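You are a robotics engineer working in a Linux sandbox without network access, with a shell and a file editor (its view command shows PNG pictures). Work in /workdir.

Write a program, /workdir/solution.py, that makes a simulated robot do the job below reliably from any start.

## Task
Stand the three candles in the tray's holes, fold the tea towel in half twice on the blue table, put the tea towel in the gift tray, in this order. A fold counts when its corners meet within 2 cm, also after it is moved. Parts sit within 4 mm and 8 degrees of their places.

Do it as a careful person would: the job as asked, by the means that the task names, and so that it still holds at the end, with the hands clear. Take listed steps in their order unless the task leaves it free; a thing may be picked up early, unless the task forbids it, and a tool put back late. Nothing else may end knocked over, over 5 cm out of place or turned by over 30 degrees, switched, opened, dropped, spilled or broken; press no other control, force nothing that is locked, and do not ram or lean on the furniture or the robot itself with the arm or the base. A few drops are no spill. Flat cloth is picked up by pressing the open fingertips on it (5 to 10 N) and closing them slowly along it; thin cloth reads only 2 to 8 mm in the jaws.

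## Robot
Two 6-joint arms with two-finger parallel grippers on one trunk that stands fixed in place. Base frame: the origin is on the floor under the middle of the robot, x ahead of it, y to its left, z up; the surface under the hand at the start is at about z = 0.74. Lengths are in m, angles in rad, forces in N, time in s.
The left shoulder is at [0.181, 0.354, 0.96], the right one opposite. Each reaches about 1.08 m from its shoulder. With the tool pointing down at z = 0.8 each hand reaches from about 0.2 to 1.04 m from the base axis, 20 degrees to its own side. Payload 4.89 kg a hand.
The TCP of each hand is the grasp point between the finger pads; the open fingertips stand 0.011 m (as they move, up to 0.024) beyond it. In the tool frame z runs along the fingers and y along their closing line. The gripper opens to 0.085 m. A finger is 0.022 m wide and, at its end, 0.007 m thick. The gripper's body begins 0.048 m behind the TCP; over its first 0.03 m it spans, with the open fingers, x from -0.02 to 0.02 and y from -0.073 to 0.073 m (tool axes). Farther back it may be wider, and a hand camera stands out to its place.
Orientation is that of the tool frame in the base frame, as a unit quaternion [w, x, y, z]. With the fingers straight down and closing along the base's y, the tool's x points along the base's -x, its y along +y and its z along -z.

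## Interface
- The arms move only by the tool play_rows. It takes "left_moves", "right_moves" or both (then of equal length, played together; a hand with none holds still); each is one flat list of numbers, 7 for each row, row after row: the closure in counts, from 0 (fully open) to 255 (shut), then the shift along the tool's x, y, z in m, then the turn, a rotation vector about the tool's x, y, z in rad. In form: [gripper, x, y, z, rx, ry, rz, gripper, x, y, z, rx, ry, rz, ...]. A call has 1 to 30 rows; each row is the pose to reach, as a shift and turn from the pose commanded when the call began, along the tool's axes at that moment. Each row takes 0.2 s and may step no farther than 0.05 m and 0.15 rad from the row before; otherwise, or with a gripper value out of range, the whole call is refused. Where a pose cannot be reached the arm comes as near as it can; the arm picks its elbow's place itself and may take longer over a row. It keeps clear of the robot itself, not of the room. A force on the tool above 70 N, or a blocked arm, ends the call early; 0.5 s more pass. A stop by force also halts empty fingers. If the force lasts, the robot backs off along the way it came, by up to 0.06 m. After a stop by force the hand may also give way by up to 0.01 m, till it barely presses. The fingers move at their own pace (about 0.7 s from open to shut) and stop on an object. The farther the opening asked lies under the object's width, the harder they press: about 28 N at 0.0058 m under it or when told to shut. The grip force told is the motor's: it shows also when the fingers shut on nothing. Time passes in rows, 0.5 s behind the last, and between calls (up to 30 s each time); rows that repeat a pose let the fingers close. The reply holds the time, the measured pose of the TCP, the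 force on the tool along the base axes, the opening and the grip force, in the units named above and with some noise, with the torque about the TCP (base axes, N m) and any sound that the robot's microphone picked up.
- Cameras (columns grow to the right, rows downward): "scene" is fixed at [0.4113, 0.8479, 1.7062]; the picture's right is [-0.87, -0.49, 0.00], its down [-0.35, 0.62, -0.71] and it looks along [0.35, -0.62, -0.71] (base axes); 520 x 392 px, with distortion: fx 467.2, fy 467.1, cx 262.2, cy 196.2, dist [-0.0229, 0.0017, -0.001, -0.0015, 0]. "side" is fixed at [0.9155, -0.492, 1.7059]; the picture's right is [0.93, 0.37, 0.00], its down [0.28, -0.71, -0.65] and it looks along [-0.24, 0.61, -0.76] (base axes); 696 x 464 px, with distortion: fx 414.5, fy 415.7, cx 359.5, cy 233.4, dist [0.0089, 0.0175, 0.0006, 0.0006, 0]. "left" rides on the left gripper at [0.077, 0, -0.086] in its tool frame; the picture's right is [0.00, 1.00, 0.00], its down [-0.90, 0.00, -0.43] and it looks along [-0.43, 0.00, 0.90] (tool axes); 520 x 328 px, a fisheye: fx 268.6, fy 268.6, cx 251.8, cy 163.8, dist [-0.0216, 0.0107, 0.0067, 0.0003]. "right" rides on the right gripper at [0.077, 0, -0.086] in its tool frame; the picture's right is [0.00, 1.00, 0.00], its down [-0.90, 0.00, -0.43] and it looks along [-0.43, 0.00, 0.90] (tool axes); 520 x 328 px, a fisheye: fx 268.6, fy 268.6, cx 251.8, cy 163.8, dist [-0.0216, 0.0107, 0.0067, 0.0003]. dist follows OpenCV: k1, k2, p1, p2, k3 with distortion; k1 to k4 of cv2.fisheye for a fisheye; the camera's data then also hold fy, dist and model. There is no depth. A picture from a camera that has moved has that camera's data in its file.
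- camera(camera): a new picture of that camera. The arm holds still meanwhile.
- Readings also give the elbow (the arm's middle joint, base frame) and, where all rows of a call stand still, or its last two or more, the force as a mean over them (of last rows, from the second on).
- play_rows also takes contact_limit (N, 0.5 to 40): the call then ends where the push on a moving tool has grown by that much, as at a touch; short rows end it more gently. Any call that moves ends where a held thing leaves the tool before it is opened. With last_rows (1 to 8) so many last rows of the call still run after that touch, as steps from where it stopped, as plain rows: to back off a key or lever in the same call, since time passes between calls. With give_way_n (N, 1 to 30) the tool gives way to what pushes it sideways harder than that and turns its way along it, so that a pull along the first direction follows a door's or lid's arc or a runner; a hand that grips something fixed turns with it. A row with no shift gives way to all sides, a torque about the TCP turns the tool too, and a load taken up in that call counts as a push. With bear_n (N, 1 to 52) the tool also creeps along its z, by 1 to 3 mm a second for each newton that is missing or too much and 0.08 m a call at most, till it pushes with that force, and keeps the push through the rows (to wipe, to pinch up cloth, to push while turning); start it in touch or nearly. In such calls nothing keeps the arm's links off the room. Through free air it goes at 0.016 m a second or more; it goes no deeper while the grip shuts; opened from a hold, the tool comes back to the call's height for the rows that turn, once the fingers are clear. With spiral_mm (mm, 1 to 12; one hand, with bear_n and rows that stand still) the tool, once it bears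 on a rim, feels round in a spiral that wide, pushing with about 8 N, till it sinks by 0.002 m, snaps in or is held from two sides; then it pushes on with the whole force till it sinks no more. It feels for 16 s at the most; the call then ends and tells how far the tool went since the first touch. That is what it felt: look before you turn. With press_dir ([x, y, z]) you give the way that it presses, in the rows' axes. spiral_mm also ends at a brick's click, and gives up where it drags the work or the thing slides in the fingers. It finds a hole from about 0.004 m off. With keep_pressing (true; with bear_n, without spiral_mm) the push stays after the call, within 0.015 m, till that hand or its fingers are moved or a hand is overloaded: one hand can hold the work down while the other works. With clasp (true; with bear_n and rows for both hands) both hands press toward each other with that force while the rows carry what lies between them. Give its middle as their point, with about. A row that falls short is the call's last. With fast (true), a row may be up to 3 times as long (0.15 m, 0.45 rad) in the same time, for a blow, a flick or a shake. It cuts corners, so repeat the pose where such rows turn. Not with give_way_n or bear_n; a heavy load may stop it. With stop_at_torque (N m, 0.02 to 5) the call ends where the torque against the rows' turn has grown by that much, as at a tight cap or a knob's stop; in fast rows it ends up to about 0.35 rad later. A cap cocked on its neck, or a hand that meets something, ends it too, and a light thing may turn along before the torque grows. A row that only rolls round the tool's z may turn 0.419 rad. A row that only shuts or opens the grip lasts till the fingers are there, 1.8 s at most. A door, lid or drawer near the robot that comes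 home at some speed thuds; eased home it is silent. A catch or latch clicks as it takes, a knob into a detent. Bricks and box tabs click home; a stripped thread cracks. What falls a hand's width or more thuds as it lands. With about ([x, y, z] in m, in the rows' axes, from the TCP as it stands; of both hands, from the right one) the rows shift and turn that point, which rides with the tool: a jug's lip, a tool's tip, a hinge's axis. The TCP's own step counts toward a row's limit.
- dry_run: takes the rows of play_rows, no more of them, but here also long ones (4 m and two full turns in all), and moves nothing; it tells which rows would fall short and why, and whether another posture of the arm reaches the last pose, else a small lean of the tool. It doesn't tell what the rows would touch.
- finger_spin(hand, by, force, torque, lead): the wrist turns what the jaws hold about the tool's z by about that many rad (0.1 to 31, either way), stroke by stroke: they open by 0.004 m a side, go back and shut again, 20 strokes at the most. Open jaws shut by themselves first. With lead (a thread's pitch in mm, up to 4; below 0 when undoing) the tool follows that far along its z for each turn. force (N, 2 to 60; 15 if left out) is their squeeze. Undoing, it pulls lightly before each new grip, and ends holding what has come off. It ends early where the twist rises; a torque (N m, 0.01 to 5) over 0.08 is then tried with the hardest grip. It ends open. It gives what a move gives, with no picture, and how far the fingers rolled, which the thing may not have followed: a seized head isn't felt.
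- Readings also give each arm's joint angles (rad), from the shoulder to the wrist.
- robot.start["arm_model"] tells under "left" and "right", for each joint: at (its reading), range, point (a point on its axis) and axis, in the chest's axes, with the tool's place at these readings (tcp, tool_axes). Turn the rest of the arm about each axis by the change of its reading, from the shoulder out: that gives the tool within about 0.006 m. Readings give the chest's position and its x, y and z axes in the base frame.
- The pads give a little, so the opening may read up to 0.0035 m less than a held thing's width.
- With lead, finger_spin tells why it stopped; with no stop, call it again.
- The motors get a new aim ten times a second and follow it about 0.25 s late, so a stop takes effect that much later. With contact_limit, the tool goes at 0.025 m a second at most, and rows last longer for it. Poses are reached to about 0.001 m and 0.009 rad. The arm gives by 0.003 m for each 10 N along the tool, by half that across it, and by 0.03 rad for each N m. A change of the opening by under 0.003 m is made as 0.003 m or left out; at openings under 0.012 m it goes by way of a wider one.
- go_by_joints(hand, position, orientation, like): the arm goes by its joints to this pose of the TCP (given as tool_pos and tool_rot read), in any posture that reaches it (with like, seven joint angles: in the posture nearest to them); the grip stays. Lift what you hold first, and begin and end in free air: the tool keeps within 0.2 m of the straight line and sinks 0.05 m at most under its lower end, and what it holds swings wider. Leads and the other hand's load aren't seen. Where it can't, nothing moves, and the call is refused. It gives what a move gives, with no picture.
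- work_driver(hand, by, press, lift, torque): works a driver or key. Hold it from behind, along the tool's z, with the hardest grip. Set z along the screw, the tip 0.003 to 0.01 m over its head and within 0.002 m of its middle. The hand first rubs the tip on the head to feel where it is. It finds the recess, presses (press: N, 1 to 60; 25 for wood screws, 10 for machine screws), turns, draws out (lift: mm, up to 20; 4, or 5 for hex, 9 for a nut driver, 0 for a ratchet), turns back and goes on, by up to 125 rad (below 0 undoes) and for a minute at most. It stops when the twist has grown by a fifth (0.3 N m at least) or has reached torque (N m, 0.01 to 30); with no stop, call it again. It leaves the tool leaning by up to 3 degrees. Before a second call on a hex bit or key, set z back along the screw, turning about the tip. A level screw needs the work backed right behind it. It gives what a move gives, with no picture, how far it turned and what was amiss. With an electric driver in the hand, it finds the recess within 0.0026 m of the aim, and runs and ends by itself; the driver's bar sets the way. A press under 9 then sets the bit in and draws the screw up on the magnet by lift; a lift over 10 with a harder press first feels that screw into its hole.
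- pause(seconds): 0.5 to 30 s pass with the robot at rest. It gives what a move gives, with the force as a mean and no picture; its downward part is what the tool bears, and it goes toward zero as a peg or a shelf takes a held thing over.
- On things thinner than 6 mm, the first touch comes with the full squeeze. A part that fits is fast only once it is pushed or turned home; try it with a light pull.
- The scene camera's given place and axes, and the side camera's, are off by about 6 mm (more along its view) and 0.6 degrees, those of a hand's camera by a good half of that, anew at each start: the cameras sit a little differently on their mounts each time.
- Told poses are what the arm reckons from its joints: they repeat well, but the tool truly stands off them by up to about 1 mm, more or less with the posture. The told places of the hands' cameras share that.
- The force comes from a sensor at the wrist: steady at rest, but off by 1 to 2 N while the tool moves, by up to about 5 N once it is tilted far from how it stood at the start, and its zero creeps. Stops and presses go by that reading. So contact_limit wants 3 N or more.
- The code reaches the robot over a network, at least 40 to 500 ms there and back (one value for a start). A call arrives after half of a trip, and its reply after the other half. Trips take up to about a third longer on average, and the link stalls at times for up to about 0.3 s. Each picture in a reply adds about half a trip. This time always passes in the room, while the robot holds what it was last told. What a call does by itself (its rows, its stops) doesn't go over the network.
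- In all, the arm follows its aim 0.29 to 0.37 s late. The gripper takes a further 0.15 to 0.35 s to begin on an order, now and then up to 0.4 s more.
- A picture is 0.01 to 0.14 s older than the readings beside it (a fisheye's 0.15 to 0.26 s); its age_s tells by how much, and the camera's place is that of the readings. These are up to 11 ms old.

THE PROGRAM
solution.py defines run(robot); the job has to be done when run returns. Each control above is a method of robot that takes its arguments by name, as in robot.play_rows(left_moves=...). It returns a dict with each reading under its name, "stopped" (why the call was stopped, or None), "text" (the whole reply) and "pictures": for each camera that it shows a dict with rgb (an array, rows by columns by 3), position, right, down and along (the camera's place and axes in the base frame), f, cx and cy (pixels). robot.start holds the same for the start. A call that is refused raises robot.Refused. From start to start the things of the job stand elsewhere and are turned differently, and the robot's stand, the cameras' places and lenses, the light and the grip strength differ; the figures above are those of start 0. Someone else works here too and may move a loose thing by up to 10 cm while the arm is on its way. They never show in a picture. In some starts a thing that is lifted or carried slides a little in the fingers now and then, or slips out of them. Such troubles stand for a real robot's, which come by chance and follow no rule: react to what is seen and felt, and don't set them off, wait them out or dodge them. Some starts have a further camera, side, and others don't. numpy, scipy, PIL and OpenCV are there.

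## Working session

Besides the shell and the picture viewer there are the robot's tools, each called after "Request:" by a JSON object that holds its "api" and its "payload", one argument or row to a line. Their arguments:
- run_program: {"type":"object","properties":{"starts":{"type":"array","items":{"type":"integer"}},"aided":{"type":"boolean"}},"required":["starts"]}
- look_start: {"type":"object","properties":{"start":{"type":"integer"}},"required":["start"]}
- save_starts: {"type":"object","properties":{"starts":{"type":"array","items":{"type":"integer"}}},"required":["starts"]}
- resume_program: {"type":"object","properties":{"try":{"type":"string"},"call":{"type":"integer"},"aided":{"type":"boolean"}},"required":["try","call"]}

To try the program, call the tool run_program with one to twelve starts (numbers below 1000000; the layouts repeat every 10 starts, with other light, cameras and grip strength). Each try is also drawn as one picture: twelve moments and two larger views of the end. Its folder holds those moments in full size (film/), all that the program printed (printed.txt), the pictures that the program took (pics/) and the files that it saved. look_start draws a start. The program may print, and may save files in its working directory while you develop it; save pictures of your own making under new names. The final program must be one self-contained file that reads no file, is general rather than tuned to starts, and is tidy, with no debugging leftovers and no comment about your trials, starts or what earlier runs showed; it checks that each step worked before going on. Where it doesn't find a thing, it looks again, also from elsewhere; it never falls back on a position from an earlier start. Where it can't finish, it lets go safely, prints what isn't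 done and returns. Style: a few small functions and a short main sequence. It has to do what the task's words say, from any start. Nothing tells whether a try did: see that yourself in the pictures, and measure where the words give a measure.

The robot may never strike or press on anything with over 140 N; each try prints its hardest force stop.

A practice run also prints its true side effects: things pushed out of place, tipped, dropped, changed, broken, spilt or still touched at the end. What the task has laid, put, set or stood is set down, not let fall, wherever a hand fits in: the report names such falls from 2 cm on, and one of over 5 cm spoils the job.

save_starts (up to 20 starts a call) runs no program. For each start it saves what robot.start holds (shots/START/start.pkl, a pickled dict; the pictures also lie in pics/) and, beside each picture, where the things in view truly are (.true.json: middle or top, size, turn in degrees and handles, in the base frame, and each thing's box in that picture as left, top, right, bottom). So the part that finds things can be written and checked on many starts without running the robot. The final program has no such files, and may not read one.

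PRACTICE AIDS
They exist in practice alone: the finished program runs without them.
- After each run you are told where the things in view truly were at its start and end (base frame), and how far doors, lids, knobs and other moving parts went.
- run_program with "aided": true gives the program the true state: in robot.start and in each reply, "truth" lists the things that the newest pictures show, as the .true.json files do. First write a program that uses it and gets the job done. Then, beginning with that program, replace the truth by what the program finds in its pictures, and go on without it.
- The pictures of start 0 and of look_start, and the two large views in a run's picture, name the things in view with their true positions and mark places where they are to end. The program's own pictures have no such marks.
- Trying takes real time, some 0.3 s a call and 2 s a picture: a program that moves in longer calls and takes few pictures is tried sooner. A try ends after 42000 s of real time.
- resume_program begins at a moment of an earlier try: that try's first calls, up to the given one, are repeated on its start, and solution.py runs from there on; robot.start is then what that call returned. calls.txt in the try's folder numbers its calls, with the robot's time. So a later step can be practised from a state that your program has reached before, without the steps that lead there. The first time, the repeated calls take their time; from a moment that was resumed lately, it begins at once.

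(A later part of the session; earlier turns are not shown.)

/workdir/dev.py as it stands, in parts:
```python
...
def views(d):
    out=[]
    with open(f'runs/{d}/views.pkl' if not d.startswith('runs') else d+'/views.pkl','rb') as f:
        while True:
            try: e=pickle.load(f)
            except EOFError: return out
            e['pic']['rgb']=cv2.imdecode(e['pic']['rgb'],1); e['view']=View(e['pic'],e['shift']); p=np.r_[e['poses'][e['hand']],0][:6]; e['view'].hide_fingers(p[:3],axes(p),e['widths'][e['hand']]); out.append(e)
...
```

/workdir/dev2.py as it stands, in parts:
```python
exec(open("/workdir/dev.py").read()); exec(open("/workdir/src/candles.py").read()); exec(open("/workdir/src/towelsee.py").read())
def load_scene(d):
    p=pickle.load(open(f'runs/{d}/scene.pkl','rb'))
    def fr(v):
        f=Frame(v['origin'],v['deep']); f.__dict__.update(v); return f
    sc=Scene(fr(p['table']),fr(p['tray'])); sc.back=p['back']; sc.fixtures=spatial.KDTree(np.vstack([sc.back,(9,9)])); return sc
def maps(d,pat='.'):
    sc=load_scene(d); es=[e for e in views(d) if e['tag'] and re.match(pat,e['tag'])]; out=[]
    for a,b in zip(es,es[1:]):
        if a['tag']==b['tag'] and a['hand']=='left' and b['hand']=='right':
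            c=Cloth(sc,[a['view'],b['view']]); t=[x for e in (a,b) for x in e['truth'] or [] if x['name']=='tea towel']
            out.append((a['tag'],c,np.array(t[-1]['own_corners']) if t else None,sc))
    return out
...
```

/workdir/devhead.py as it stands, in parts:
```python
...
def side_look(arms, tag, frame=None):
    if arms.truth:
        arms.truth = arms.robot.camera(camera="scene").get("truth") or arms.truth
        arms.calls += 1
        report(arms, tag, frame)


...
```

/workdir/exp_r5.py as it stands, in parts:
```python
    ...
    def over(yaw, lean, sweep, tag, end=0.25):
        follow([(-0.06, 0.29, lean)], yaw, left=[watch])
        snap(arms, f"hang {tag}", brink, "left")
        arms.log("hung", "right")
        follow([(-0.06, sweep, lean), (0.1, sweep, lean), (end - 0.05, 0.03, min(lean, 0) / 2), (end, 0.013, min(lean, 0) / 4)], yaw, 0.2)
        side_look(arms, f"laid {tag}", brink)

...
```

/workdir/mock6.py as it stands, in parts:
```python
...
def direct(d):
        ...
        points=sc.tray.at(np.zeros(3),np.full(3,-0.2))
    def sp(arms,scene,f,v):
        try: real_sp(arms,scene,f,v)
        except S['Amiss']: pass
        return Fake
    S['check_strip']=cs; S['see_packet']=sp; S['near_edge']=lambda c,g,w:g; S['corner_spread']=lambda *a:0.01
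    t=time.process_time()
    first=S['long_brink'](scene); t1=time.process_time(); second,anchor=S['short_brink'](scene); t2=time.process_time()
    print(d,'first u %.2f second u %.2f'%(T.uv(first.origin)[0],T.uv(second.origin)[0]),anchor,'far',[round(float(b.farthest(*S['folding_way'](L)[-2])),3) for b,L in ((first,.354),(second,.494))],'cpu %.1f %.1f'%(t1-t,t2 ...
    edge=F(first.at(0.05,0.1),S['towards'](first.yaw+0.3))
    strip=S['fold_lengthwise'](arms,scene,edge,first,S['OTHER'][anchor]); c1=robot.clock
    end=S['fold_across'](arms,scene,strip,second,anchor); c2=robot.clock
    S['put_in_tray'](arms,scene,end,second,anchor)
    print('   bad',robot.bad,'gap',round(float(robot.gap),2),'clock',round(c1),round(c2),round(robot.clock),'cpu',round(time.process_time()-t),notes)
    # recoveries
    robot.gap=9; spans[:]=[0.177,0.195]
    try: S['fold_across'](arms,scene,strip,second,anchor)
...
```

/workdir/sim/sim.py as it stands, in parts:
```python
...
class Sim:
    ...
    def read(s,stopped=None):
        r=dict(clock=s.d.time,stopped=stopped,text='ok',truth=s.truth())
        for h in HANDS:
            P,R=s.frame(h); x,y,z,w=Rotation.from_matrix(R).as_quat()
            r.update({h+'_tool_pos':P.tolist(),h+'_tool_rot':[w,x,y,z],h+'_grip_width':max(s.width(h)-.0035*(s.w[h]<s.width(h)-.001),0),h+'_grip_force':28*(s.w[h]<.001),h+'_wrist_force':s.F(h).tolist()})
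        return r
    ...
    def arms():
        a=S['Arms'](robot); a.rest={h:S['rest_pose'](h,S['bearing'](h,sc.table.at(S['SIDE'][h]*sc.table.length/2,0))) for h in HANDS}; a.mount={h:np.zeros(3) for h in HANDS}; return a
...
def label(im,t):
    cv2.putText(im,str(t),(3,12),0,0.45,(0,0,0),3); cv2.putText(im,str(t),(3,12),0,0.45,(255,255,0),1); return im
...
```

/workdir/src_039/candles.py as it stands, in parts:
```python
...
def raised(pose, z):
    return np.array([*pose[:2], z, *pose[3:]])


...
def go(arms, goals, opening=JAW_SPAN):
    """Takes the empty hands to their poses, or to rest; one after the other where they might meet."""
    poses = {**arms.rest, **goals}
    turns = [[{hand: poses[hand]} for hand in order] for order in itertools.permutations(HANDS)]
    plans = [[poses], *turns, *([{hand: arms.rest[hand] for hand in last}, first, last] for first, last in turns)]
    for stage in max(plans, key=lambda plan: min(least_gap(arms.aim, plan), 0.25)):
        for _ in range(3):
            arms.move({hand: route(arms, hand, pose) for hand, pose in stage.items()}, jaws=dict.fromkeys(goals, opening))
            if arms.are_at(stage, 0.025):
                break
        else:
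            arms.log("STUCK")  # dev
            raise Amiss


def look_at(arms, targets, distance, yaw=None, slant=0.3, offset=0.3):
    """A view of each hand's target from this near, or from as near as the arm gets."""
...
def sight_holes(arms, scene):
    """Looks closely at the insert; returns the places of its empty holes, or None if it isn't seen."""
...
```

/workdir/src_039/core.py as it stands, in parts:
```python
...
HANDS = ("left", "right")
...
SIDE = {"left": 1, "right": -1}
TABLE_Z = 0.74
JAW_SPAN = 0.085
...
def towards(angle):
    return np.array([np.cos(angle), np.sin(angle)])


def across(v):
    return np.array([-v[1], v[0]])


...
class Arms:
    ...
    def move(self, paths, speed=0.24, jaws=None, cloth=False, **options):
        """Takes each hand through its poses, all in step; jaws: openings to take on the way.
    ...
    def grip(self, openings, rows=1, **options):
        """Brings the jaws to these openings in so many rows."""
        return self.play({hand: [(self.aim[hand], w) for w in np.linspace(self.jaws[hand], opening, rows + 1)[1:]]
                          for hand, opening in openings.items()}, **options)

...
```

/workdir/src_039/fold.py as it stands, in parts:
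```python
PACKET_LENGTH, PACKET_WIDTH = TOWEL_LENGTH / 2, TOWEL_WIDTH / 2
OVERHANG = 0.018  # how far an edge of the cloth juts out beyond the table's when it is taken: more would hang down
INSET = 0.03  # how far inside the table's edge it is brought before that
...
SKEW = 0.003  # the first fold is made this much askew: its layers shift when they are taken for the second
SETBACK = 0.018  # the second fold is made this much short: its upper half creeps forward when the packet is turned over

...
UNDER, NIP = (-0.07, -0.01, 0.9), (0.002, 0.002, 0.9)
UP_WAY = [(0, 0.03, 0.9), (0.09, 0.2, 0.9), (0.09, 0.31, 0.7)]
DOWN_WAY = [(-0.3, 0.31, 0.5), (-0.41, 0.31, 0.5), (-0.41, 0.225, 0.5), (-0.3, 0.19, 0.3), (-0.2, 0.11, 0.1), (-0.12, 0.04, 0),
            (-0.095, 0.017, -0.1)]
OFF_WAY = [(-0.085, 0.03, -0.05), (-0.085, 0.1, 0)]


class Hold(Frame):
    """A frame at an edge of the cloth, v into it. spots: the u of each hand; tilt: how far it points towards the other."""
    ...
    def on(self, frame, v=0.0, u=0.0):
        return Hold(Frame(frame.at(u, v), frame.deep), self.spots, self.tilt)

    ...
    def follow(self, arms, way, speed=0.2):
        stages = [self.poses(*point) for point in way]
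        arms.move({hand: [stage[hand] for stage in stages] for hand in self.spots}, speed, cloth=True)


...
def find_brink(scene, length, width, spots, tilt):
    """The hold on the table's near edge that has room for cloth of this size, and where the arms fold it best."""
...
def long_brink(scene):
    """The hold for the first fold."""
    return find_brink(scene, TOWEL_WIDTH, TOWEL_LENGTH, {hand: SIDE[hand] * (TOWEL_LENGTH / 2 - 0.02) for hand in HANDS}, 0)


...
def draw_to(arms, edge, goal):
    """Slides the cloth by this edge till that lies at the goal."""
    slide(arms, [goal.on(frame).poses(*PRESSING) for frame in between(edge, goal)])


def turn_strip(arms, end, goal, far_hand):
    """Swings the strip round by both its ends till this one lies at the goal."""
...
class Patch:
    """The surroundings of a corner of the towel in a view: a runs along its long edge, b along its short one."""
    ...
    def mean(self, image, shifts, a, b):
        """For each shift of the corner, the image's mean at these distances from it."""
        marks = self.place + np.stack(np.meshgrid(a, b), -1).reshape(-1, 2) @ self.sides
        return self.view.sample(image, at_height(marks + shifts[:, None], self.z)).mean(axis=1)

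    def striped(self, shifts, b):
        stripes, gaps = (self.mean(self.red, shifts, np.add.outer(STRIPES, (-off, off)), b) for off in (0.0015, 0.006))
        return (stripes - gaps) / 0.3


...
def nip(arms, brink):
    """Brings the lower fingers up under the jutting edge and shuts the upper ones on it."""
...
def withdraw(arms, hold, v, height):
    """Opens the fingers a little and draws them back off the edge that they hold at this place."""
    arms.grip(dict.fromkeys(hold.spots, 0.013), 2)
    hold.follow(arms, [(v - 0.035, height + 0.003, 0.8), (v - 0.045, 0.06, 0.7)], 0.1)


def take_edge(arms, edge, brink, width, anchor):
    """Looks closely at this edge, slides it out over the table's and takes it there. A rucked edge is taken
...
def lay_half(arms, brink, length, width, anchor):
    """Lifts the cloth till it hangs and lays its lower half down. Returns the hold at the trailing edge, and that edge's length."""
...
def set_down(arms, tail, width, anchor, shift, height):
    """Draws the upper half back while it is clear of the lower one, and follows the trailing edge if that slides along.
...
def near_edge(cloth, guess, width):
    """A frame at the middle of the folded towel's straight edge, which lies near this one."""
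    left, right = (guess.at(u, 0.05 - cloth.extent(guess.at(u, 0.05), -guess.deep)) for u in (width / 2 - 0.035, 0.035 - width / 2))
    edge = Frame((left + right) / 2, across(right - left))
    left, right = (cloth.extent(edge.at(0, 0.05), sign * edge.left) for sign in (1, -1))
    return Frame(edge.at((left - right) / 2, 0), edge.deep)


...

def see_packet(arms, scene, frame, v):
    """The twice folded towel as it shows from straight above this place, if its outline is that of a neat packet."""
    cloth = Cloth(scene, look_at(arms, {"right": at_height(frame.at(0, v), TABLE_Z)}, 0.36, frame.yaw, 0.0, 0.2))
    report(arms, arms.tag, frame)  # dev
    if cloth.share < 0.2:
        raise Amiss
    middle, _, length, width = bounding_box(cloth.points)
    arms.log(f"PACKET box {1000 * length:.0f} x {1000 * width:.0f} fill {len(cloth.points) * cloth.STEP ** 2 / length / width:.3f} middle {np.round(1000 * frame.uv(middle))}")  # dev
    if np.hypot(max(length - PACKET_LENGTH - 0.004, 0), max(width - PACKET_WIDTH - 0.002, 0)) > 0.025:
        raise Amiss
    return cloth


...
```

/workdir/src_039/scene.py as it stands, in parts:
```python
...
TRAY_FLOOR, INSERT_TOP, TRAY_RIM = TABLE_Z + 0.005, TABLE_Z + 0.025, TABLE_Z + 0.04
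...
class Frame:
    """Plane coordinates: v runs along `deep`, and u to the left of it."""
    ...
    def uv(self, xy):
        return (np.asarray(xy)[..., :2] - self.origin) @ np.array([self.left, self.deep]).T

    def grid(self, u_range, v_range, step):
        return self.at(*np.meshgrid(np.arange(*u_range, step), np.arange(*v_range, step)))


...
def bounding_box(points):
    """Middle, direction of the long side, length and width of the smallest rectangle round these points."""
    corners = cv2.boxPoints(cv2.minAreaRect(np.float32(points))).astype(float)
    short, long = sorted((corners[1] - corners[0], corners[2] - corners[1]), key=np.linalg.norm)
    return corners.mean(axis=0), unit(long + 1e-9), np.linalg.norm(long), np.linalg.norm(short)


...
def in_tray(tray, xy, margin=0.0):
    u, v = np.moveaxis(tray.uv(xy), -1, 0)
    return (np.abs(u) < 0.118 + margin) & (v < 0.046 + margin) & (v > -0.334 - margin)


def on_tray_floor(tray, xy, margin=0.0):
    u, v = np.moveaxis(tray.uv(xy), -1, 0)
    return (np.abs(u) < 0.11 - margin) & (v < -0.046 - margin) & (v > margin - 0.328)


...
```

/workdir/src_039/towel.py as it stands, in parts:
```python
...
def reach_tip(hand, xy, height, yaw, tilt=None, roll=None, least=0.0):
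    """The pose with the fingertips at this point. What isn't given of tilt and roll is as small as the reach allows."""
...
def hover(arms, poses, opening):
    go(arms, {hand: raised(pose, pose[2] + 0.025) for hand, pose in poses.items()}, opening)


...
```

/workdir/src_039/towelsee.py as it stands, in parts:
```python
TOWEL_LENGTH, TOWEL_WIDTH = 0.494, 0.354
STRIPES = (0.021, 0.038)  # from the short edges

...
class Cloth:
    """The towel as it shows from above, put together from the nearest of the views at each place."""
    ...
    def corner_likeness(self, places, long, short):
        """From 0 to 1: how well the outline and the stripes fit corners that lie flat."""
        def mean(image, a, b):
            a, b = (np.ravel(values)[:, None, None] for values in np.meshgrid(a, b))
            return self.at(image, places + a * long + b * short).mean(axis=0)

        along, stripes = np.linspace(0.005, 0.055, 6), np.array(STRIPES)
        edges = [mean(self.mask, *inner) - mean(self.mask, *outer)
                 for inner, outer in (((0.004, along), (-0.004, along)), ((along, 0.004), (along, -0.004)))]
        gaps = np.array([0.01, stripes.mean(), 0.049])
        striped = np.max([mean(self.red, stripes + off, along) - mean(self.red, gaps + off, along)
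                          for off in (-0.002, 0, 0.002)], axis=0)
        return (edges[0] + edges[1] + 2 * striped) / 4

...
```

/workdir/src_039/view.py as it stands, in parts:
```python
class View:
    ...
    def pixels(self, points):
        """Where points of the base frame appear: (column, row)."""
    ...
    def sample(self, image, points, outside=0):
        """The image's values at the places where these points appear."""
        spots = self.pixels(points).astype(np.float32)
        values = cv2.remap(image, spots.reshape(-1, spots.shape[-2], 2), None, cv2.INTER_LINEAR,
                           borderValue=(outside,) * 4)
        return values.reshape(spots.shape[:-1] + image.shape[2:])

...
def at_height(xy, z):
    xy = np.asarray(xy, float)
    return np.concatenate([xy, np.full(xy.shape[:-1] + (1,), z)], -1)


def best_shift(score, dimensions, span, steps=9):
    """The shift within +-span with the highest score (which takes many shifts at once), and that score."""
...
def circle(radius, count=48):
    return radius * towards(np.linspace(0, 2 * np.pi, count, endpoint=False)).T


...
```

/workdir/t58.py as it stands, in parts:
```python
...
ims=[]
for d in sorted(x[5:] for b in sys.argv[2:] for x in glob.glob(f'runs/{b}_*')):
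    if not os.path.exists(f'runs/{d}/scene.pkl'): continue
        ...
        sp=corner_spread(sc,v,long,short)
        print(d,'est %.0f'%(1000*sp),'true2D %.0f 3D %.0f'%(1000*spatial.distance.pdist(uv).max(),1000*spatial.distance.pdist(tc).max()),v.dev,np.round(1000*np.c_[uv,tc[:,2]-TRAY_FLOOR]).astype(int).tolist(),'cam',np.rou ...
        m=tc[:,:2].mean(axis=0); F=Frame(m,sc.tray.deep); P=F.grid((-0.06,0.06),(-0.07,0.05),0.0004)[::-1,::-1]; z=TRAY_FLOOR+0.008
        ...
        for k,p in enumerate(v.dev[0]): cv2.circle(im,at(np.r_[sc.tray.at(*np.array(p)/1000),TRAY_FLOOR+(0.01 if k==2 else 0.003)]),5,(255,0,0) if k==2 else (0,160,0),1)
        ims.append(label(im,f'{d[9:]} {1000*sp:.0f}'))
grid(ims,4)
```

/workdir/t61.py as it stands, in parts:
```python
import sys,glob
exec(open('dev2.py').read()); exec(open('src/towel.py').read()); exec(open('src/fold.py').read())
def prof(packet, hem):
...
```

```bash
cd /workdir && grep -n "SETBACK =\|SKEW =" src_036/fold.py; sed -n 140,334p src/candles.py
```

```text
8:SKEW = 0.003  # the first fold is made this much askew: its layers shift when they are taken for the second
9:SETBACK = 0.01  # the second fold is made this much short: its upper half creeps forward when the packet is turned over
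        height[1:-1][scene.room(way[1:-1], start) < 0.05] = TABLE_Z + 0.11
        height = np.maximum(height, ndimage.maximum_filter1d(height, 3) - 0.02)
        depth, far = scene.table.uv(way)[:, 1], distance_to(hand, way)
        astray = depth.min() < min(0.06, depth[0], depth[-1]) or far.max() > max(0.88, far[0], far[-1])
        ways.append((np.sum(height - TABLE_Z) + 9 * astray * abs(detour) / 0.03, np.column_stack([way, height])))
    return min(ways, key=lambda entry: entry[0])[1]


def holds_candle(arms, hand):
    return 0.036 < arms.width(hand) < 0.05


def sight_candle(arms, scene, hand, spot):
    """Looks closely for a standing candle near this spot and returns its exact place, or None."""
    for _ in range(3):
        view, = look_at(arms, {hand: at_height(spot, TABLE_Z + CANDLE_HEIGHT)}, 0.23)
        seen = [candle for candle in find_candles(view, scene.table, scene.tray) if np.linalg.norm(candle - spot) < 0.15]
        nearest, *scene.neighbours = sorted(seen, key=lambda candle: np.linalg.norm(candle - spot)) or [None]
        if nearest is None or np.linalg.norm(nearest - spot) < 0.03:
            return nearest
        spot = nearest
    return None


def grip_turn(scene, hand, spot):
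    """How far the hand is to turn from the arm's direction so that its fingers pass the candles nearby."""
    def room(turn):
        fingers = spot + np.outer([-0.04, 0.04], across(towards(bearing(hand, spot) + turn)))
        return spatial.distance.cdist(fingers, [*scene.neighbours, FAR_AWAY]).min()

    turns = [turn for turn in (0, 0.4, -0.4, 0.8, -0.8, 1.2, -1.2) if reach_pose(hand, spot, CLEAR_Z, turn=turn) is not None]
    return max(turns, key=lambda turn: min(room(turn), 0.044), default=0)


def grasp_candle(arms, hand, pose, opening=0.068):
    go(arms, {hand: raised(pose, pose[2] + 0.04)}, opening)
    if not arms.move({hand: [pose]}, contact_limit=5):
        arms.grip({hand: 0.03})
    arms.log(f"grasp {pose}", hand)  # dev
    return holds_candle(arms, hand)


def carry_candle(arms, scene, hand, start, end, floor):
    """Takes the candle at start and brings it over end. Returns whether the hand still holds it."""
    turn = grip_turn(scene, hand, start)
    poses = [reach_pose(hand, xy, z, turn=by) for xy, by in ((start, turn), (end, 0)) for z in (TABLE_Z + CANDLE_GRIP, CLEAR_Z)]
    if any(pose is None for pose in poses):
        return False
    tilt = max(pose[4] for pose in poses)
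    feet = [(*start, TABLE_Z), *carry_way(scene, hand, start, end), (*end, floor + 0.035)]
    turns = np.interp(range(len(feet)), [2, len(feet) - 0.99], [turn, 0])
    way = [pose_at((x, y, z + CANDLE_GRIP), bearing(hand, (x, y)) + by, tilt) for (x, y, z), by in zip(feet, turns)]
    if grasp_candle(arms, hand, way[0]):
        arms.move({hand: way[1:]})
    arms.log(f"carried to {end} top {max(f[2] for f in feet):.3f}", hand)  # dev
    return holds_candle(arms, hand)


def let_go(arms, hand):
    arms.grip({hand: max(0.056, arms.jaws[hand])})
    arms.move({hand: [raised(arms.aim[hand], max(CLEAR_Z, arms.aim[hand][2]))]})


def lower(arms, hand, z, force=6):
    """Lowers the hand towards this height till what it holds touches."""
    arms.move({hand: [raised(arms.aim[hand], z - 0.004)]}, contact_limit=force)
    arms.log("lowered " + arms.text()[:40], hand)  # dev


def seat_candle(arms, hand):
    """Lowers the held candle into the hole under it, feeling for the hole if it meets the rim. Returns whether it is in."""
    def seated():
        return (arms.pose(hand)[2] < TRAY_FLOOR + CANDLE_GRIP + 0.005
                or held_lid_height(arms.look(hand), arms.pose(hand)) < TRAY_FLOOR + CANDLE_HEIGHT + 0.006)

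    for force in (6, 12):
        lower(arms, hand, TRAY_FLOOR + CANDLE_GRIP, force)
        if seated():
            return True
    down = axes(arms.aim[hand]).T @ [0, 0, -1]
    arms.play({hand: [(arms.aim[hand], arms.jaws[hand])] * 2}, bear_n=8, spiral_mm=5, press_dir=list(map(float, down)))
    arms.log("spiral " + arms.text(), hand)  # dev
    return seated()


def put_back(arms, hand, spot):
    """Stands the held candle on the table again."""
    back = pose_at((*spot, TABLE_Z + CANDLE_GRIP + 0.035), bearing(hand, spot), arms.aim[hand][4])
    arms.move({hand: [within_reach(hand, raised(pose, CLEAR_Z + 0.04)) for pose in (arms.aim[hand], back)] + [back]})
    arms.log("PUT BACK")  # dev
    lower(arms, hand, TABLE_Z + CANDLE_GRIP)


def sight_holes(arms, scene):
    """Looks closely at the insert; returns the places of its empty holes, or None if it isn't seen."""
    for distance in (0.26, 0.26, 0.45, 0.26):
        view, = look_at(arms, {"right": at_height(scene.tray.origin, INSERT_TOP)}, distance, scene.tray.yaw, 0.2, 0.25)
        expected, tray = scene.tray.origin, find_tray(view, scene.table)
        scene.tray = tray or scene.tray
        if tray and distance < 0.3 and np.linalg.norm(tray.origin - expected) < 0.04:
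            shade = np.log(view.rgb[..., 0] + 10)
            fits = [fit_disc(view, shade, tray.at(k * HOLE_PITCH, 0.003), HOLE_RADIUS, INSERT_TOP) for k in (-1, 0, 1)]
            scene.seated = [tray.at(k * HOLE_PITCH, 0) for k, (_, clarity) in zip((-1, 0, 1), fits) if clarity <= 0.35]
            arms.log(f"holes {fits}")  # dev
            return [hole for hole, clarity in fits if clarity > 0.35]
    return None


def relay_candle(arms, scene, spot):
    """The left hand brings a candle to where the right one reaches it; returns that place, or None."""
    spot = sight_candle(arms, scene, "left", spot)
    if spot is None:
        return None
    relay = free_spot(scene, spot, HANDS, 0.9, 0.07)
    scene.clutter = scene.clutter[np.linalg.norm(scene.clutter - spot, axis=1) > 0.05]
    held = carry_candle(arms, scene, "left", spot, relay, TABLE_Z)
    if held:
        lower(arms, "left", TABLE_Z + CANDLE_GRIP)
    let_go(arms, "left")
    return relay if held else None


def fetch_candle(arms, scene, spot, hole):
    """Stands the candle near this spot in the hole. Returns whether all went as meant."""
    if reach_pose("right", spot, CLEAR_Z, most=0.5) is None:
        spot = relay_candle(arms, scene, spot)
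    if spot is None or (spot := sight_candle(arms, scene, "right", spot)) is None:
        return False
    held = carry_candle(arms, scene, "right", spot, hole, INSERT_TOP)
    scene.clutter = scene.clutter[np.linalg.norm(scene.clutter - spot, axis=1) > 0.05]
    seated = held and tray_in_place(arms.look("right"), scene.tray) and seat_candle(arms, "right")
    if not seated and holds_candle(arms, "right"):
        put_back(arms, "right", spot)
    let_go(arms, "right")
    return seated


def lying_grip(middle, foot, floor):
    """The grip across a lying candle that leans most towards its foot: that lean, the hand and the pose."""
    place = (*(middle - 0.015 * foot), floor + CANDLE_RADIUS + 0.01)
    for sign in (1, -1):
        for lean in np.arange(0.5, -0.61, -0.05):
            for hand in reversed(HANDS):
                pose = pose_at(place, near_bearing(hand, place, heading(sign * foot)), sign * lean)
                if min(spare_reach(hand, pose), spare_reach(hand, raised(pose, CLEAR_Z))) > 0.012:
                    return min(lean, sign), hand, pose
    return None


def stand_up_candle(arms, scene, views):
    """Stands a fallen candle up again or, if no hand can lean enough for that, lays it where one can."""
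    hints = [hint for view in views if (hint := find_fallen(view, scene.table, scene.tray))]
    if not hints:
        return
    middle = max(hints, key=lambda hint: hint[0])[1]
    floor = TRAY_FLOOR if in_tray(scene.tray, middle) else TABLE_Z
    view, = look_at(arms, {nearer_hand(middle): at_height(middle, floor)}, 0.3, slant=0.05, offset=0.2)
    fallen = find_fallen(view, scene.table, scene.tray)
    arms.log(f"fallen {fallen} {fallen and lying_grip(*fallen[1:], floor)}")  # dev
    if not fallen or fallen[0] < 2.2 or not (grip := lying_grip(*fallen[1:], floor)):
        return
    lean, hand, start = grip
    spot = free_spot(scene, middle, [hand], 0.78, 0.15, edge=0.18)
    yaw = bearing(hand, spot) + np.copysign(np.pi / 2, start[3] - bearing(hand, start))
    end = (pose_at((*spot, TABLE_Z + 0.052), yaw, lean - np.pi / 2) if lean > 0.19
           else pose_at((*spot, TABLE_Z + 0.032), yaw, start[4]))
    if grasp_candle(arms, hand, start, 0.058):
        arms.move({hand: [raised(start, CLEAR_Z), raised(end, CLEAR_Z + 0.02), raised(end, end[2] + 0.025)]})
        lower(arms, hand, end[2] - 0.01)
    let_go(arms, hand)


def place_candle(arms, scene, holes, attempt):
    """One try at filling the first of these holes; it looks for the candles first if none are known."""
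    if not scene.candles or not holes:
        views = survey(arms, scene.table.at(0.03, 0.22), scene.table.yaw, attempt)
        note_things(scene, views)
        arms.log(f"candles {scene.candles}")  # dev
        if not scene.candles or not holes:
            stand_up_candle(arms, scene, views)
            return
    scene.candles.sort(key=lambda candle: -distance_to("right", candle))
    if not fetch_candle(arms, scene, scene.candles.pop(), holes[0]):
        scene.candles = []


def place_candles(arms, scene):
    """Returns whether all three holes have their candles."""
    for attempt in range(16):
        with contextlib.suppress(Amiss):
            holes = sight_holes(arms, scene)
            if holes == []:
                return True
            place_candle(arms, scene, holes, attempt)
    return False
```

```bash
cd /workdir && python3 - <<'EOF'
s=open('src/fold.py').read()
a=s.index('def see_packet(')
new='''def look_down(arms, scene, place, distance):
    view, = look_at(arms, {"right": at_height(place, TABLE_Z)}, distance, scene.table.yaw, 0.0, distance / 2)
    return view


class Packet(Cloth):
    """The twice folded towel from straight above. end: a frame at the middle of its open end, which lies near the guess."""

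    def __init__(self, arms, scene, guess):
        super().__init__(scene, [look_down(arms, scene, guess.at(0, PACKET_LENGTH / 2), 0.36)])
        report(arms, arms.tag, guess)  # dev
        if self.share < 0.2:
            raise Amiss
        _, _, length, width = bounding_box(self.points)
        arms.log(f"PACKET box {1000 * length:.0f} x {1000 * width:.0f}")  # dev
        if np.hypot(max(length - PACKET_LENGTH - 0.004, 0), max(width - PACKET_WIDTH - 0.002, 0)) > 0.025:
            raise Amiss
        self.end = near_edge(self, guess, PACKET_WIDTH)

    def flapped(self):
        """The places along the open end where a flap hides the stripes."""
        u, v = np.arange(-0.072, 0.073, 0.004), np.arange(-0.01, 0.025, 0.001)[:, None]
        stripes, gaps = ([self.at(self.red, self.end.at(u, depth + v)) for depth in depths] for depths in (STRIPES, STRIPE_GAPS))
        return u[(np.min(stripes, axis=0) - np.max(gaps, axis=0)).max(axis=0) < 0.3]


def top_corner(view, place, end, side, z):
    """The corner of the packet's top layer near this place, from where its stripes end."""
    def fit(long):
        def likeness(shifts):
            inside, outside = (patch.striped(shifts, b) for b in (np.arange(0.001, 0.04, 0.003), -np.arange(0.001, 0.006, 0.002)))
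            return inside - 0.6 * outside

        patch = Patch(view, place, long, -side * across(long), z)
        return best_shift(likeness, 2, 0.025, 21)

    shift, _ = max(map(fit, towards(end.yaw + np.arange(-0.2, 0.21, 0.05)).T), key=lambda entry: entry[1])
    return place + shift


def corner_spread(arms, scene, packet, side, floor):
    """Looks closely at the corners, which lie on this side of the packet's open end.
    Returns how far apart they show: the two that jut out farthest, and the top one."""
    end, inwards = packet.end, -side * packet.end.left
    arms.tag += "corner"  # dev
    view = look_down(arms, scene, end.at(side * PACKET_WIDTH / 2, 0), 0.23)
    points = Cloth(scene, [*packet.views, view]).points
    corners = [points[(points @ (end.deep + share * inwards)).argmin()] for share in (0.4, 2.5)]
    corners.append(top_corner(view, np.mean(corners, axis=0) + 0.008 * (end.deep + inwards), end, side, floor + 0.01))
    view.dev = corners  # dev
    report(arms, f"{arms.tag} APART {1000 * spatial.distance.pdist(corners).max():.0f} {np.round(1000 * end.uv(corners)).astype(int).tolist()}", end)  # dev
    return spatial.distance.pdist(corners).max()


def fold_across(arms, scene, strip, brink, anchor):
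    """Turns one end of the strip to the table's edge and takes it to the other end. Returns the packet."""
    end = Frame(strip.at(-SIDE[anchor] * TOWEL_LENGTH / 2, PACKET_WIDTH / 2), SIDE[anchor] * strip.left)
    turn_strip(arms, end, brink.on(brink, INSET), anchor)
    take_edge(arms, brink.on(brink, INSET), brink, PACKET_WIDTH, anchor)
    tail, span = lay_half(arms, brink, TOWEL_LENGTH, PACKET_WIDTH, None)
    if span > PACKET_WIDTH + 0.011:
        raise Amiss
    tail = set_down(arms, tail, PACKET_WIDTH, None, (SETBACK, 0.002 * SIDE[anchor]), 0.016)
    arms.tag = "packet"  # dev
    return Packet(arms, scene, tail)


def stroke(arms, tray, side):
    """Rolls a flap back to this side of the tray, with the shut fingertips just above the packet."""
    start, end = (reach_tip("right", tray.at(side * u, v), 0.02, tray.yaw - 0.5 * side, roll=0) for u, v in STROKE)
    hover(arms, {"right": start}, 0)
    arms.move({"right": [start, end, raised(end, end[2] + 0.04)]}, 0.15)
    arms.log(f"STROKE {side}", "right")  # dev


def smooth_out(arms, scene, anchor):
    """Strokes back what has flapped over while the packet hung. Returns the packet once it lies flat on the tray's floor."""
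    for _ in range(4):
        arms.tag = "tray"  # dev
        packet = Packet(arms, scene, Frame(scene.tray.at(0, -0.06), -scene.tray.deep))
        if not on_tray_floor(scene.tray, packet.points).all():
            raise Amiss
        flap = packet.flapped()
        if len(flap) < 3:
            return packet
        stroke(arms, scene.tray, -SIDE[anchor] if (SIDE[anchor] * flap).max() > 0 else SIDE[anchor])
    raise Amiss


def put_in_tray(arms, scene, end, brink, anchor):
    """Lifts the packet by its open end and draws it over the tray's near rim, so that it lies down turned over. Returns it then."""
    draw_to(arms, end, brink.on(brink, -OVERHANG - 0.009))
    side_look(arms, "slid", brink)  # dev
    arms.tag = "holes"  # dev
    sight_holes(arms, scene)
    hold = Hold(brink, {"right": 0.016 * SIDE[anchor]})
    nip(arms, hold)
    if arms.width("right") < 0.003:
        withdraw(arms, hold, *NIP[:2])
        raise Amiss
    hold.follow(arms, UP_WAY, 0.15)
    hold.on(scene.tray).follow(arms, DOWN_WAY, 0.15)
    arms.log("laid", "right")  # dev
    arms.grip({"right": 0.022})
    hold.on(scene.tray).follow(arms, OFF_WAY, 0.1)
    return smooth_out(arms, scene, anchor)
'''
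s=s[:a]+new
s=s.replace("SKEW = 0.003 ","SKEW = 0.007 ").replace("SETBACK = 0.018 ","SETBACK = 0.014 ")
s=s.replace("OFF_WAY = [(-0.085, 0.03, -0.05), (-0.085, 0.1, 0)]\n","OFF_WAY = [(-0.085, 0.03, -0.05), (-0.085, 0.1, 0)]\nSTROKE = [(-0.068, -0.158), (0.078, -0.082)]  # u and v in the tray's frame: across a flap, to the corner where it belongs\n")
s=s.replace('''    """The hold for the first fold."""
    return find_brink(scene, TOWEL_WIDTH, TOWEL_LENGTH, {hand: SIDE[hand] * (TOWEL_LENGTH / 2 - 0.02) for hand in HANDS}, 0)''','''    """The hold for the first fold: beside the corners, as the jaws would crease a curled one."""
    return find_brink(scene, TOWEL_WIDTH, TOWEL_LENGTH, {hand: SIDE[hand] * (TOWEL_LENGTH / 2 - 0.04) for hand in HANDS}, 0)''')
open('src/fold.py','w').write(s)
s=open('src/towelsee.py').read()
s=s.replace("STRIPES = (0.021, 0.038)  # from the short edges","STRIPES, STRIPE_GAPS = np.array([0.021, 0.038]), np.array([0.01, 0.0295, 0.049])  # from the short edges")
s=s.replace("along, stripes = np.linspace(0.005, 0.055, 6), np.array(STRIPES)","along = np.linspace(0.005, 0.055, 6)").replace("        gaps = np.array([0.01, stripes.mean(), 0.049])\n","").replace("mean(self.red, stripes + off, along) - mean(self.red, gaps + off, along)","mean(self.red, STRIPES + off, along) - mean(self.red, STRIPE_GAPS + off, along)")
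open('src/towelsee.py','w').write(s)
s=open('src/candles.py').read()
s=s.replace('''    poses = {**arms.rest, **goals}
''','''    poses, jaws = {**arms.rest, **goals}, {hand: opening if hand in goals else JAW_SPAN for hand in HANDS}
''').replace("jaws=dict.fromkeys(goals, opening))","jaws=jaws)")
open('src/candles.py','w').write(s)
EOF
cat > t64.py <<'EOF'
exec(open('dev2.py').read()); exec(open('src/towel.py').read()); exec(open('src/fold.py').read())
import glob,time
ims=[]
class A:
    tag=''
    def log(self,*a): pass
def report(*a): pass
def look_down(arms,scene,place,distance): return arms.views.pop(0)
far,near=sys.argv[1].split(',')
for d in sorted(x[5:] for b in sys.argv[2:] for x in glob.glob(f'runs/{b}_*')):
    if not os.path.exists(f'runs/{d}/scene.pkl'): continue
    sc=load_scene(d); es=views(d)
    for e0,e in zip(es,es if far==near else es[1:]):
        if e0['tag']!=far or e['tag']!=near: continue
        t=[x for x in e['truth'] or [] if x['name']=='tea towel']
        v=e['view']; arms=A(); arms.views=[e0['view'],v]
        c=Cloth(sc,[e0['view']]); m=c.points.mean(axis=0); tray=in_tray(sc.tray,m)
        guess=Frame(sc.tray.at(0,-0.06),-sc.tray.deep) if tray else Frame(m-0.125*sc.table.deep,sc.table.deep)
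        try: p=Packet(arms,sc,guess)
        except Amiss: print(d,'amiss'); continue
        tc=np.array(t[0]['own_corners']) if t else None
        side=np.sign(p.end.uv(tc if t else v.position[None])[:,0].mean()); floor=TRAY_FLOOR if tray else TABLE_Z
        t0=time.process_time(); sp=corner_spread(arms,sc,p,side,floor); t0=time.process_time()-t0
        R=lambda a:np.round(1000*np.array(a)).astype(int).tolist()
        print(d,'flap',len(p.flapped()),'est %.0f'%(1000*sp),'true2D %.0f 3D %.0f'%(1000*spatial.distance.pdist(tc[:,:2]).max(),1000*spatial.distance.pdist(tc).max()) if t else '',R(p.end.uv(v.dev)),R(np.c_[p.end.uv(tc),tc[:,2]-floor]) if t else '','cpu %.1f'%t0)
        F=Frame(np.mean(v.dev,axis=0),-p.end.deep); P=F.grid((-0.05,0.05),(-0.07,0.03),0.0004)[::-1,::-1]; z=floor+0.008
        im=np.clip(v.sample(v.rgb,at_height(P,z)),0,255).astype(np.uint8).copy(); px=v.pixels(at_height(P,z))
        def at(p): q=np.unravel_index(np.linalg.norm(px-v.pixels(p),axis=-1).argmin(),P.shape[:2]); return int(q[1]),int(q[0])
        for q in tc if t else []: cv2.circle(im,at(q),2,(0,0,255) if q[2]==tc[:,2].max() else (0,0,0),-1)
        for k,q in enumerate(v.dev): cv2.circle(im,at(np.r_[q,floor+(0.01 if k==2 else 0.003)]),5,(255,0,0) if k==2 else (0,160,0),1)
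        ims.append(label(im,f'{d[9:]} {1000*sp:.0f}'+(f' / {1000*spatial.distance.pdist(tc).max():.0f}' if t else '')))
grid(ims,6)
EOF
python3 t64.py tray,corner 039; cp pics/m.png pics/m1.png; python3 t64.py packet,packet 039 036
```

```text
039_start180 flap 12 est 7 true2D 7 3D 12 [[-85, 5], [-87, 8], [-89, 11]] [[-87, 9, 11], [-80, 8, 1], [-83, 5, 2], [-83, 3, 3]] cpu 0.2
039_start181 flap 19 est 40 true2D 94 3D 94 [[72, 4], [92, 38], [77, 3]] [[74, 3, 3], [94, 34, 6], [92, 34, 4], [6, 66, 5]] cpu 0.2
039_start182 flap 11 est 24 true2D 22 3D 26 [[-75, 3], [-90, 22], [-90, 15]] [[-91, 21, 9], [-79, 5, 15], [-85, 20, 22], [-91, 23, 1]] cpu 0.2
039_start184 flap 0 est 11 true2D 10 3D 12 [[-83, 1], [-85, 2], [-80, 11]] [[-85, -1, 4], [-82, 5, 3], [-81, 6, 1], [-76, 4, 11]] cpu 0.2
039_start184 flap 0 est 12 true2D 24 3D 34 [[-84, 1], [-86, 3], [-89, 12]] [[-86, -2, 1], [-76, 19, 25], [-87, 1, 4], [-84, 2, 3]] cpu 0.2
039_start185 flap 11 est 9 true2D 8 3D 13 [[-80, 2], [-85, 9], [-87, 8]] [[-86, 5, 2], [-82, 3, 5], [-83, 11, 12], [-84, 5, 1]] cpu 0.2
039_start186 flap 12 est 6 true2D 6 3D 8 [[86, 5], [89, 9], [91, 7]] [[86, 2, 2], [86, 2, 4], [88, 8, 7], [84, 7, 1]] cpu 0.2
039_start186 flap 11 est 17 true2D 24 3D 24 [[87, 1], [89, 3], [72, 6]] [[84, 9, 1], [65, 7, 6], [88, 3, 7], [89, 7, 3]] cpu 0.2
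039_start187 flap 0 est 13 true2D 9 3D 10 [[80, 2], [86, 11], [90, 11]] [[79, 5, 1], [86, 11, 7], [83, 2, 8], [82, 5, 4]] cpu 0.2
039_start187 flap 13 est 10 true2D 7 3D 13 [[84, 2], [89, 9], [90, 10]] [[89, 9, 12], [84, 5, 1], [86, 2, 8], [86, 4, 14]] cpu 0.2
039_start188 flap 11 est 11 true2D 16 3D 21 [[-83, 2], [-87, 6], [-89, 11]] [[-88, 8, 15], [-74, 16, 1], [-86, 6, 13], [-84, 4, 14]] cpu 0.2
039_start189 flap 10 est 15 true2D 14 3D 14 [[-80, 2], [-90, 11], [-92, 12]] [[-90, 10, 6], [-89, 14, 1], [-89, 14, 3], [-81, 2, 1]] cpu 0.2
039_start189 flap 10 est 11 true2D 10 3D 11 [[-85, 2], [-89, 6], [-93, 9]] [[-89, 4, 2], [-86, 1, 3], [-89, 10, 8], [-85, 7, 1]] cpu 0.3
039_start191 flap 5 est 5 true2D 105 3D 105 [[86, 4], [88, 6], [89, 1]] [[85, 9, 1], [21, 85, 5], [88, 4, 9], [87, 6, 1]] cpu 0.2
039_start201 flap 11 est 14 true2D 14 3D 14 [[84, 1], [86, 4], [92, 13]] [[87, 1, 5], [86, -1, 7], [91, 12, 6], [82, 6, 3]] cpu 0.2
036_start165 flap 0 est 9 true2D 9 3D 11 [[85, 2], [89, 6], [89, 10]] [[88, 3, 2], [88, 3, 4], [87, 11, 7], [80, 5, 1]] cpu 0.2
036_start166 flap 0 est 13 true2D 11 3D 11 [[-81, 1], [-91, 9], [-90, 8]] [[-82, 3, 4], [-79, 8, 3], [-90, 9, 1], [-87, 10, 6]] cpu 0.3
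036_start167 flap 0 est 3 true2D 14 3D 15 [[90, 3], [92, 5], [89, 5]] [[93, 5, 1], [87, 7, 5], [80, 1, 6], [90, 4, 3]] cpu 0.3
036_start169 flap 0 est 13 true2D 13 3D 13 [[82, 1], [92, 10], [88, 10]] [[86, 11, 9], [93, 12, 1], [94, 9, 5], [84, 3, 5]] cpu 0.2
036_start170 amiss
039_start180 flap 0 est 10 true2D 17 3D 19 [[86, 3], [88, 5], [83, 12]] [[87, 2, 8], [79, 17, 16], [83, 10, 14], [83, 4, 16]] cpu 0.2
039_start181 flap 0 est 25 true2D 42 3D 42 [[-86, 4], [-90, 8], [-84, 28]] [[-69, -9, 4], [-93, 23, 7], [-92, 26, 9], [-91, 6, 10]] cpu 0.2
039_start182 flap 0 est 20 true2D 41 3D 47 [[83, 3], [88, 9], [70, 17]] [[88, 14, 12], [76, -2, 2], [87, 2, 1], [83, 39, 25]] cpu 0.3
039_start183 flap 13 est 28 true2D 30 3D 30 [[81, 3], [94, 20], [89, 29]] [[82, 4, 2], [86, 30, 5], [87, 33, 7], [95, 20, 1]] cpu 0.2
039_start184 flap 0 est 15 true2D 18 3D 18 [[89, 2], [91, 3], [85, 15]] [[91, 1, 5], [86, 13, 6], [87, 19, 7], [81, 6, 1]] cpu 0.2
039_start184 flap 0 est 14 true2D 9 3D 11 [[86, 2], [88, 4], [84, 17]] [[89, 11, 11], [88, 9, 1], [89, 4, 3], [86, 13, 9]] cpu 0.2
039_start185 amiss
039_start185 flap 0 est 11 true2D 11 3D 14 [[84, 3], [88, 10], [87, 14]] [[86, 11, 9], [83, 3, 6], [87, 6, 1], [84, 14, 11]] cpu 0.2
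039_start186 flap 0 est 12 true2D 14 3D 15 [[-86, 4], [-90, 8], [-84, 16]] [[-85, 9, 5], [-88, 5, 3], [-89, 4, 1], [-84, 17, 6]] cpu 0.2
039_start186 flap 0 est 18 true2D 20 3D 22 [[-81, -1], [-88, 5], [-83, 17]] [[-81, 18, 12], [-71, 1, 2], [-85, 1, 1], [-86, 10, 6]] cpu 0.2
039_start187 flap 0 est 10 true2D 11 3D 12 [[-86, 2], [-90, 6], [-86, 13]] [[-83, 13, 8], [-91, 6, 2], [-87, 3, 3], [-85, 10, 6]] cpu 0.2
039_start187 flap 0 est 30 true2D 13 3D 22 [[-83, 0], [-89, 4], [-63, 17]] [[-91, 2, 1], [-83, 12, 19], [-83, 2, 14], [-84, 0, 2]] cpu 0.2
039_start188 flap 0 est 20 true2D 30 3D 33 [[88, 1], [91, 3], [71, 9]] [[93, 1, 3], [77, 25, 17], [84, 8, 10], [85, 2, 11]] cpu 0.2
039_start189 flap 0 est 17 true2D 20 3D 20 [[86, 4], [88, 6], [87, 21]] [[90, 5, 1], [89, 21, 6], [88, 15, 4], [83, 2, 8]] cpu 0.3
039_start189 flap 0 est 14 true2D 26 3D 30 [[86, 1], [90, 5], [85, 15]] [[86, 11, 8], [86, 1, 7], [89, 5, 1], [76, 25, 19]] cpu 0.3
039_start191 flap 0 est 15 true2D 22 3D 22 [[-82, 1], [-86, 8], [-84, 16]] [[-83, 9, 7], [-90, 23, 1], [-85, 1, 1], [-86, 9, 6]] cpu 0.3
039_start201 flap 0 est 17 true2D 17 3D 18 [[-83, 0], [-91, 12], [-83, 17]] [[-85, 10, 4], [-85, 3, 1], [-91, 12, 1], [-81, 20, 6]] cpu 0.2
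```

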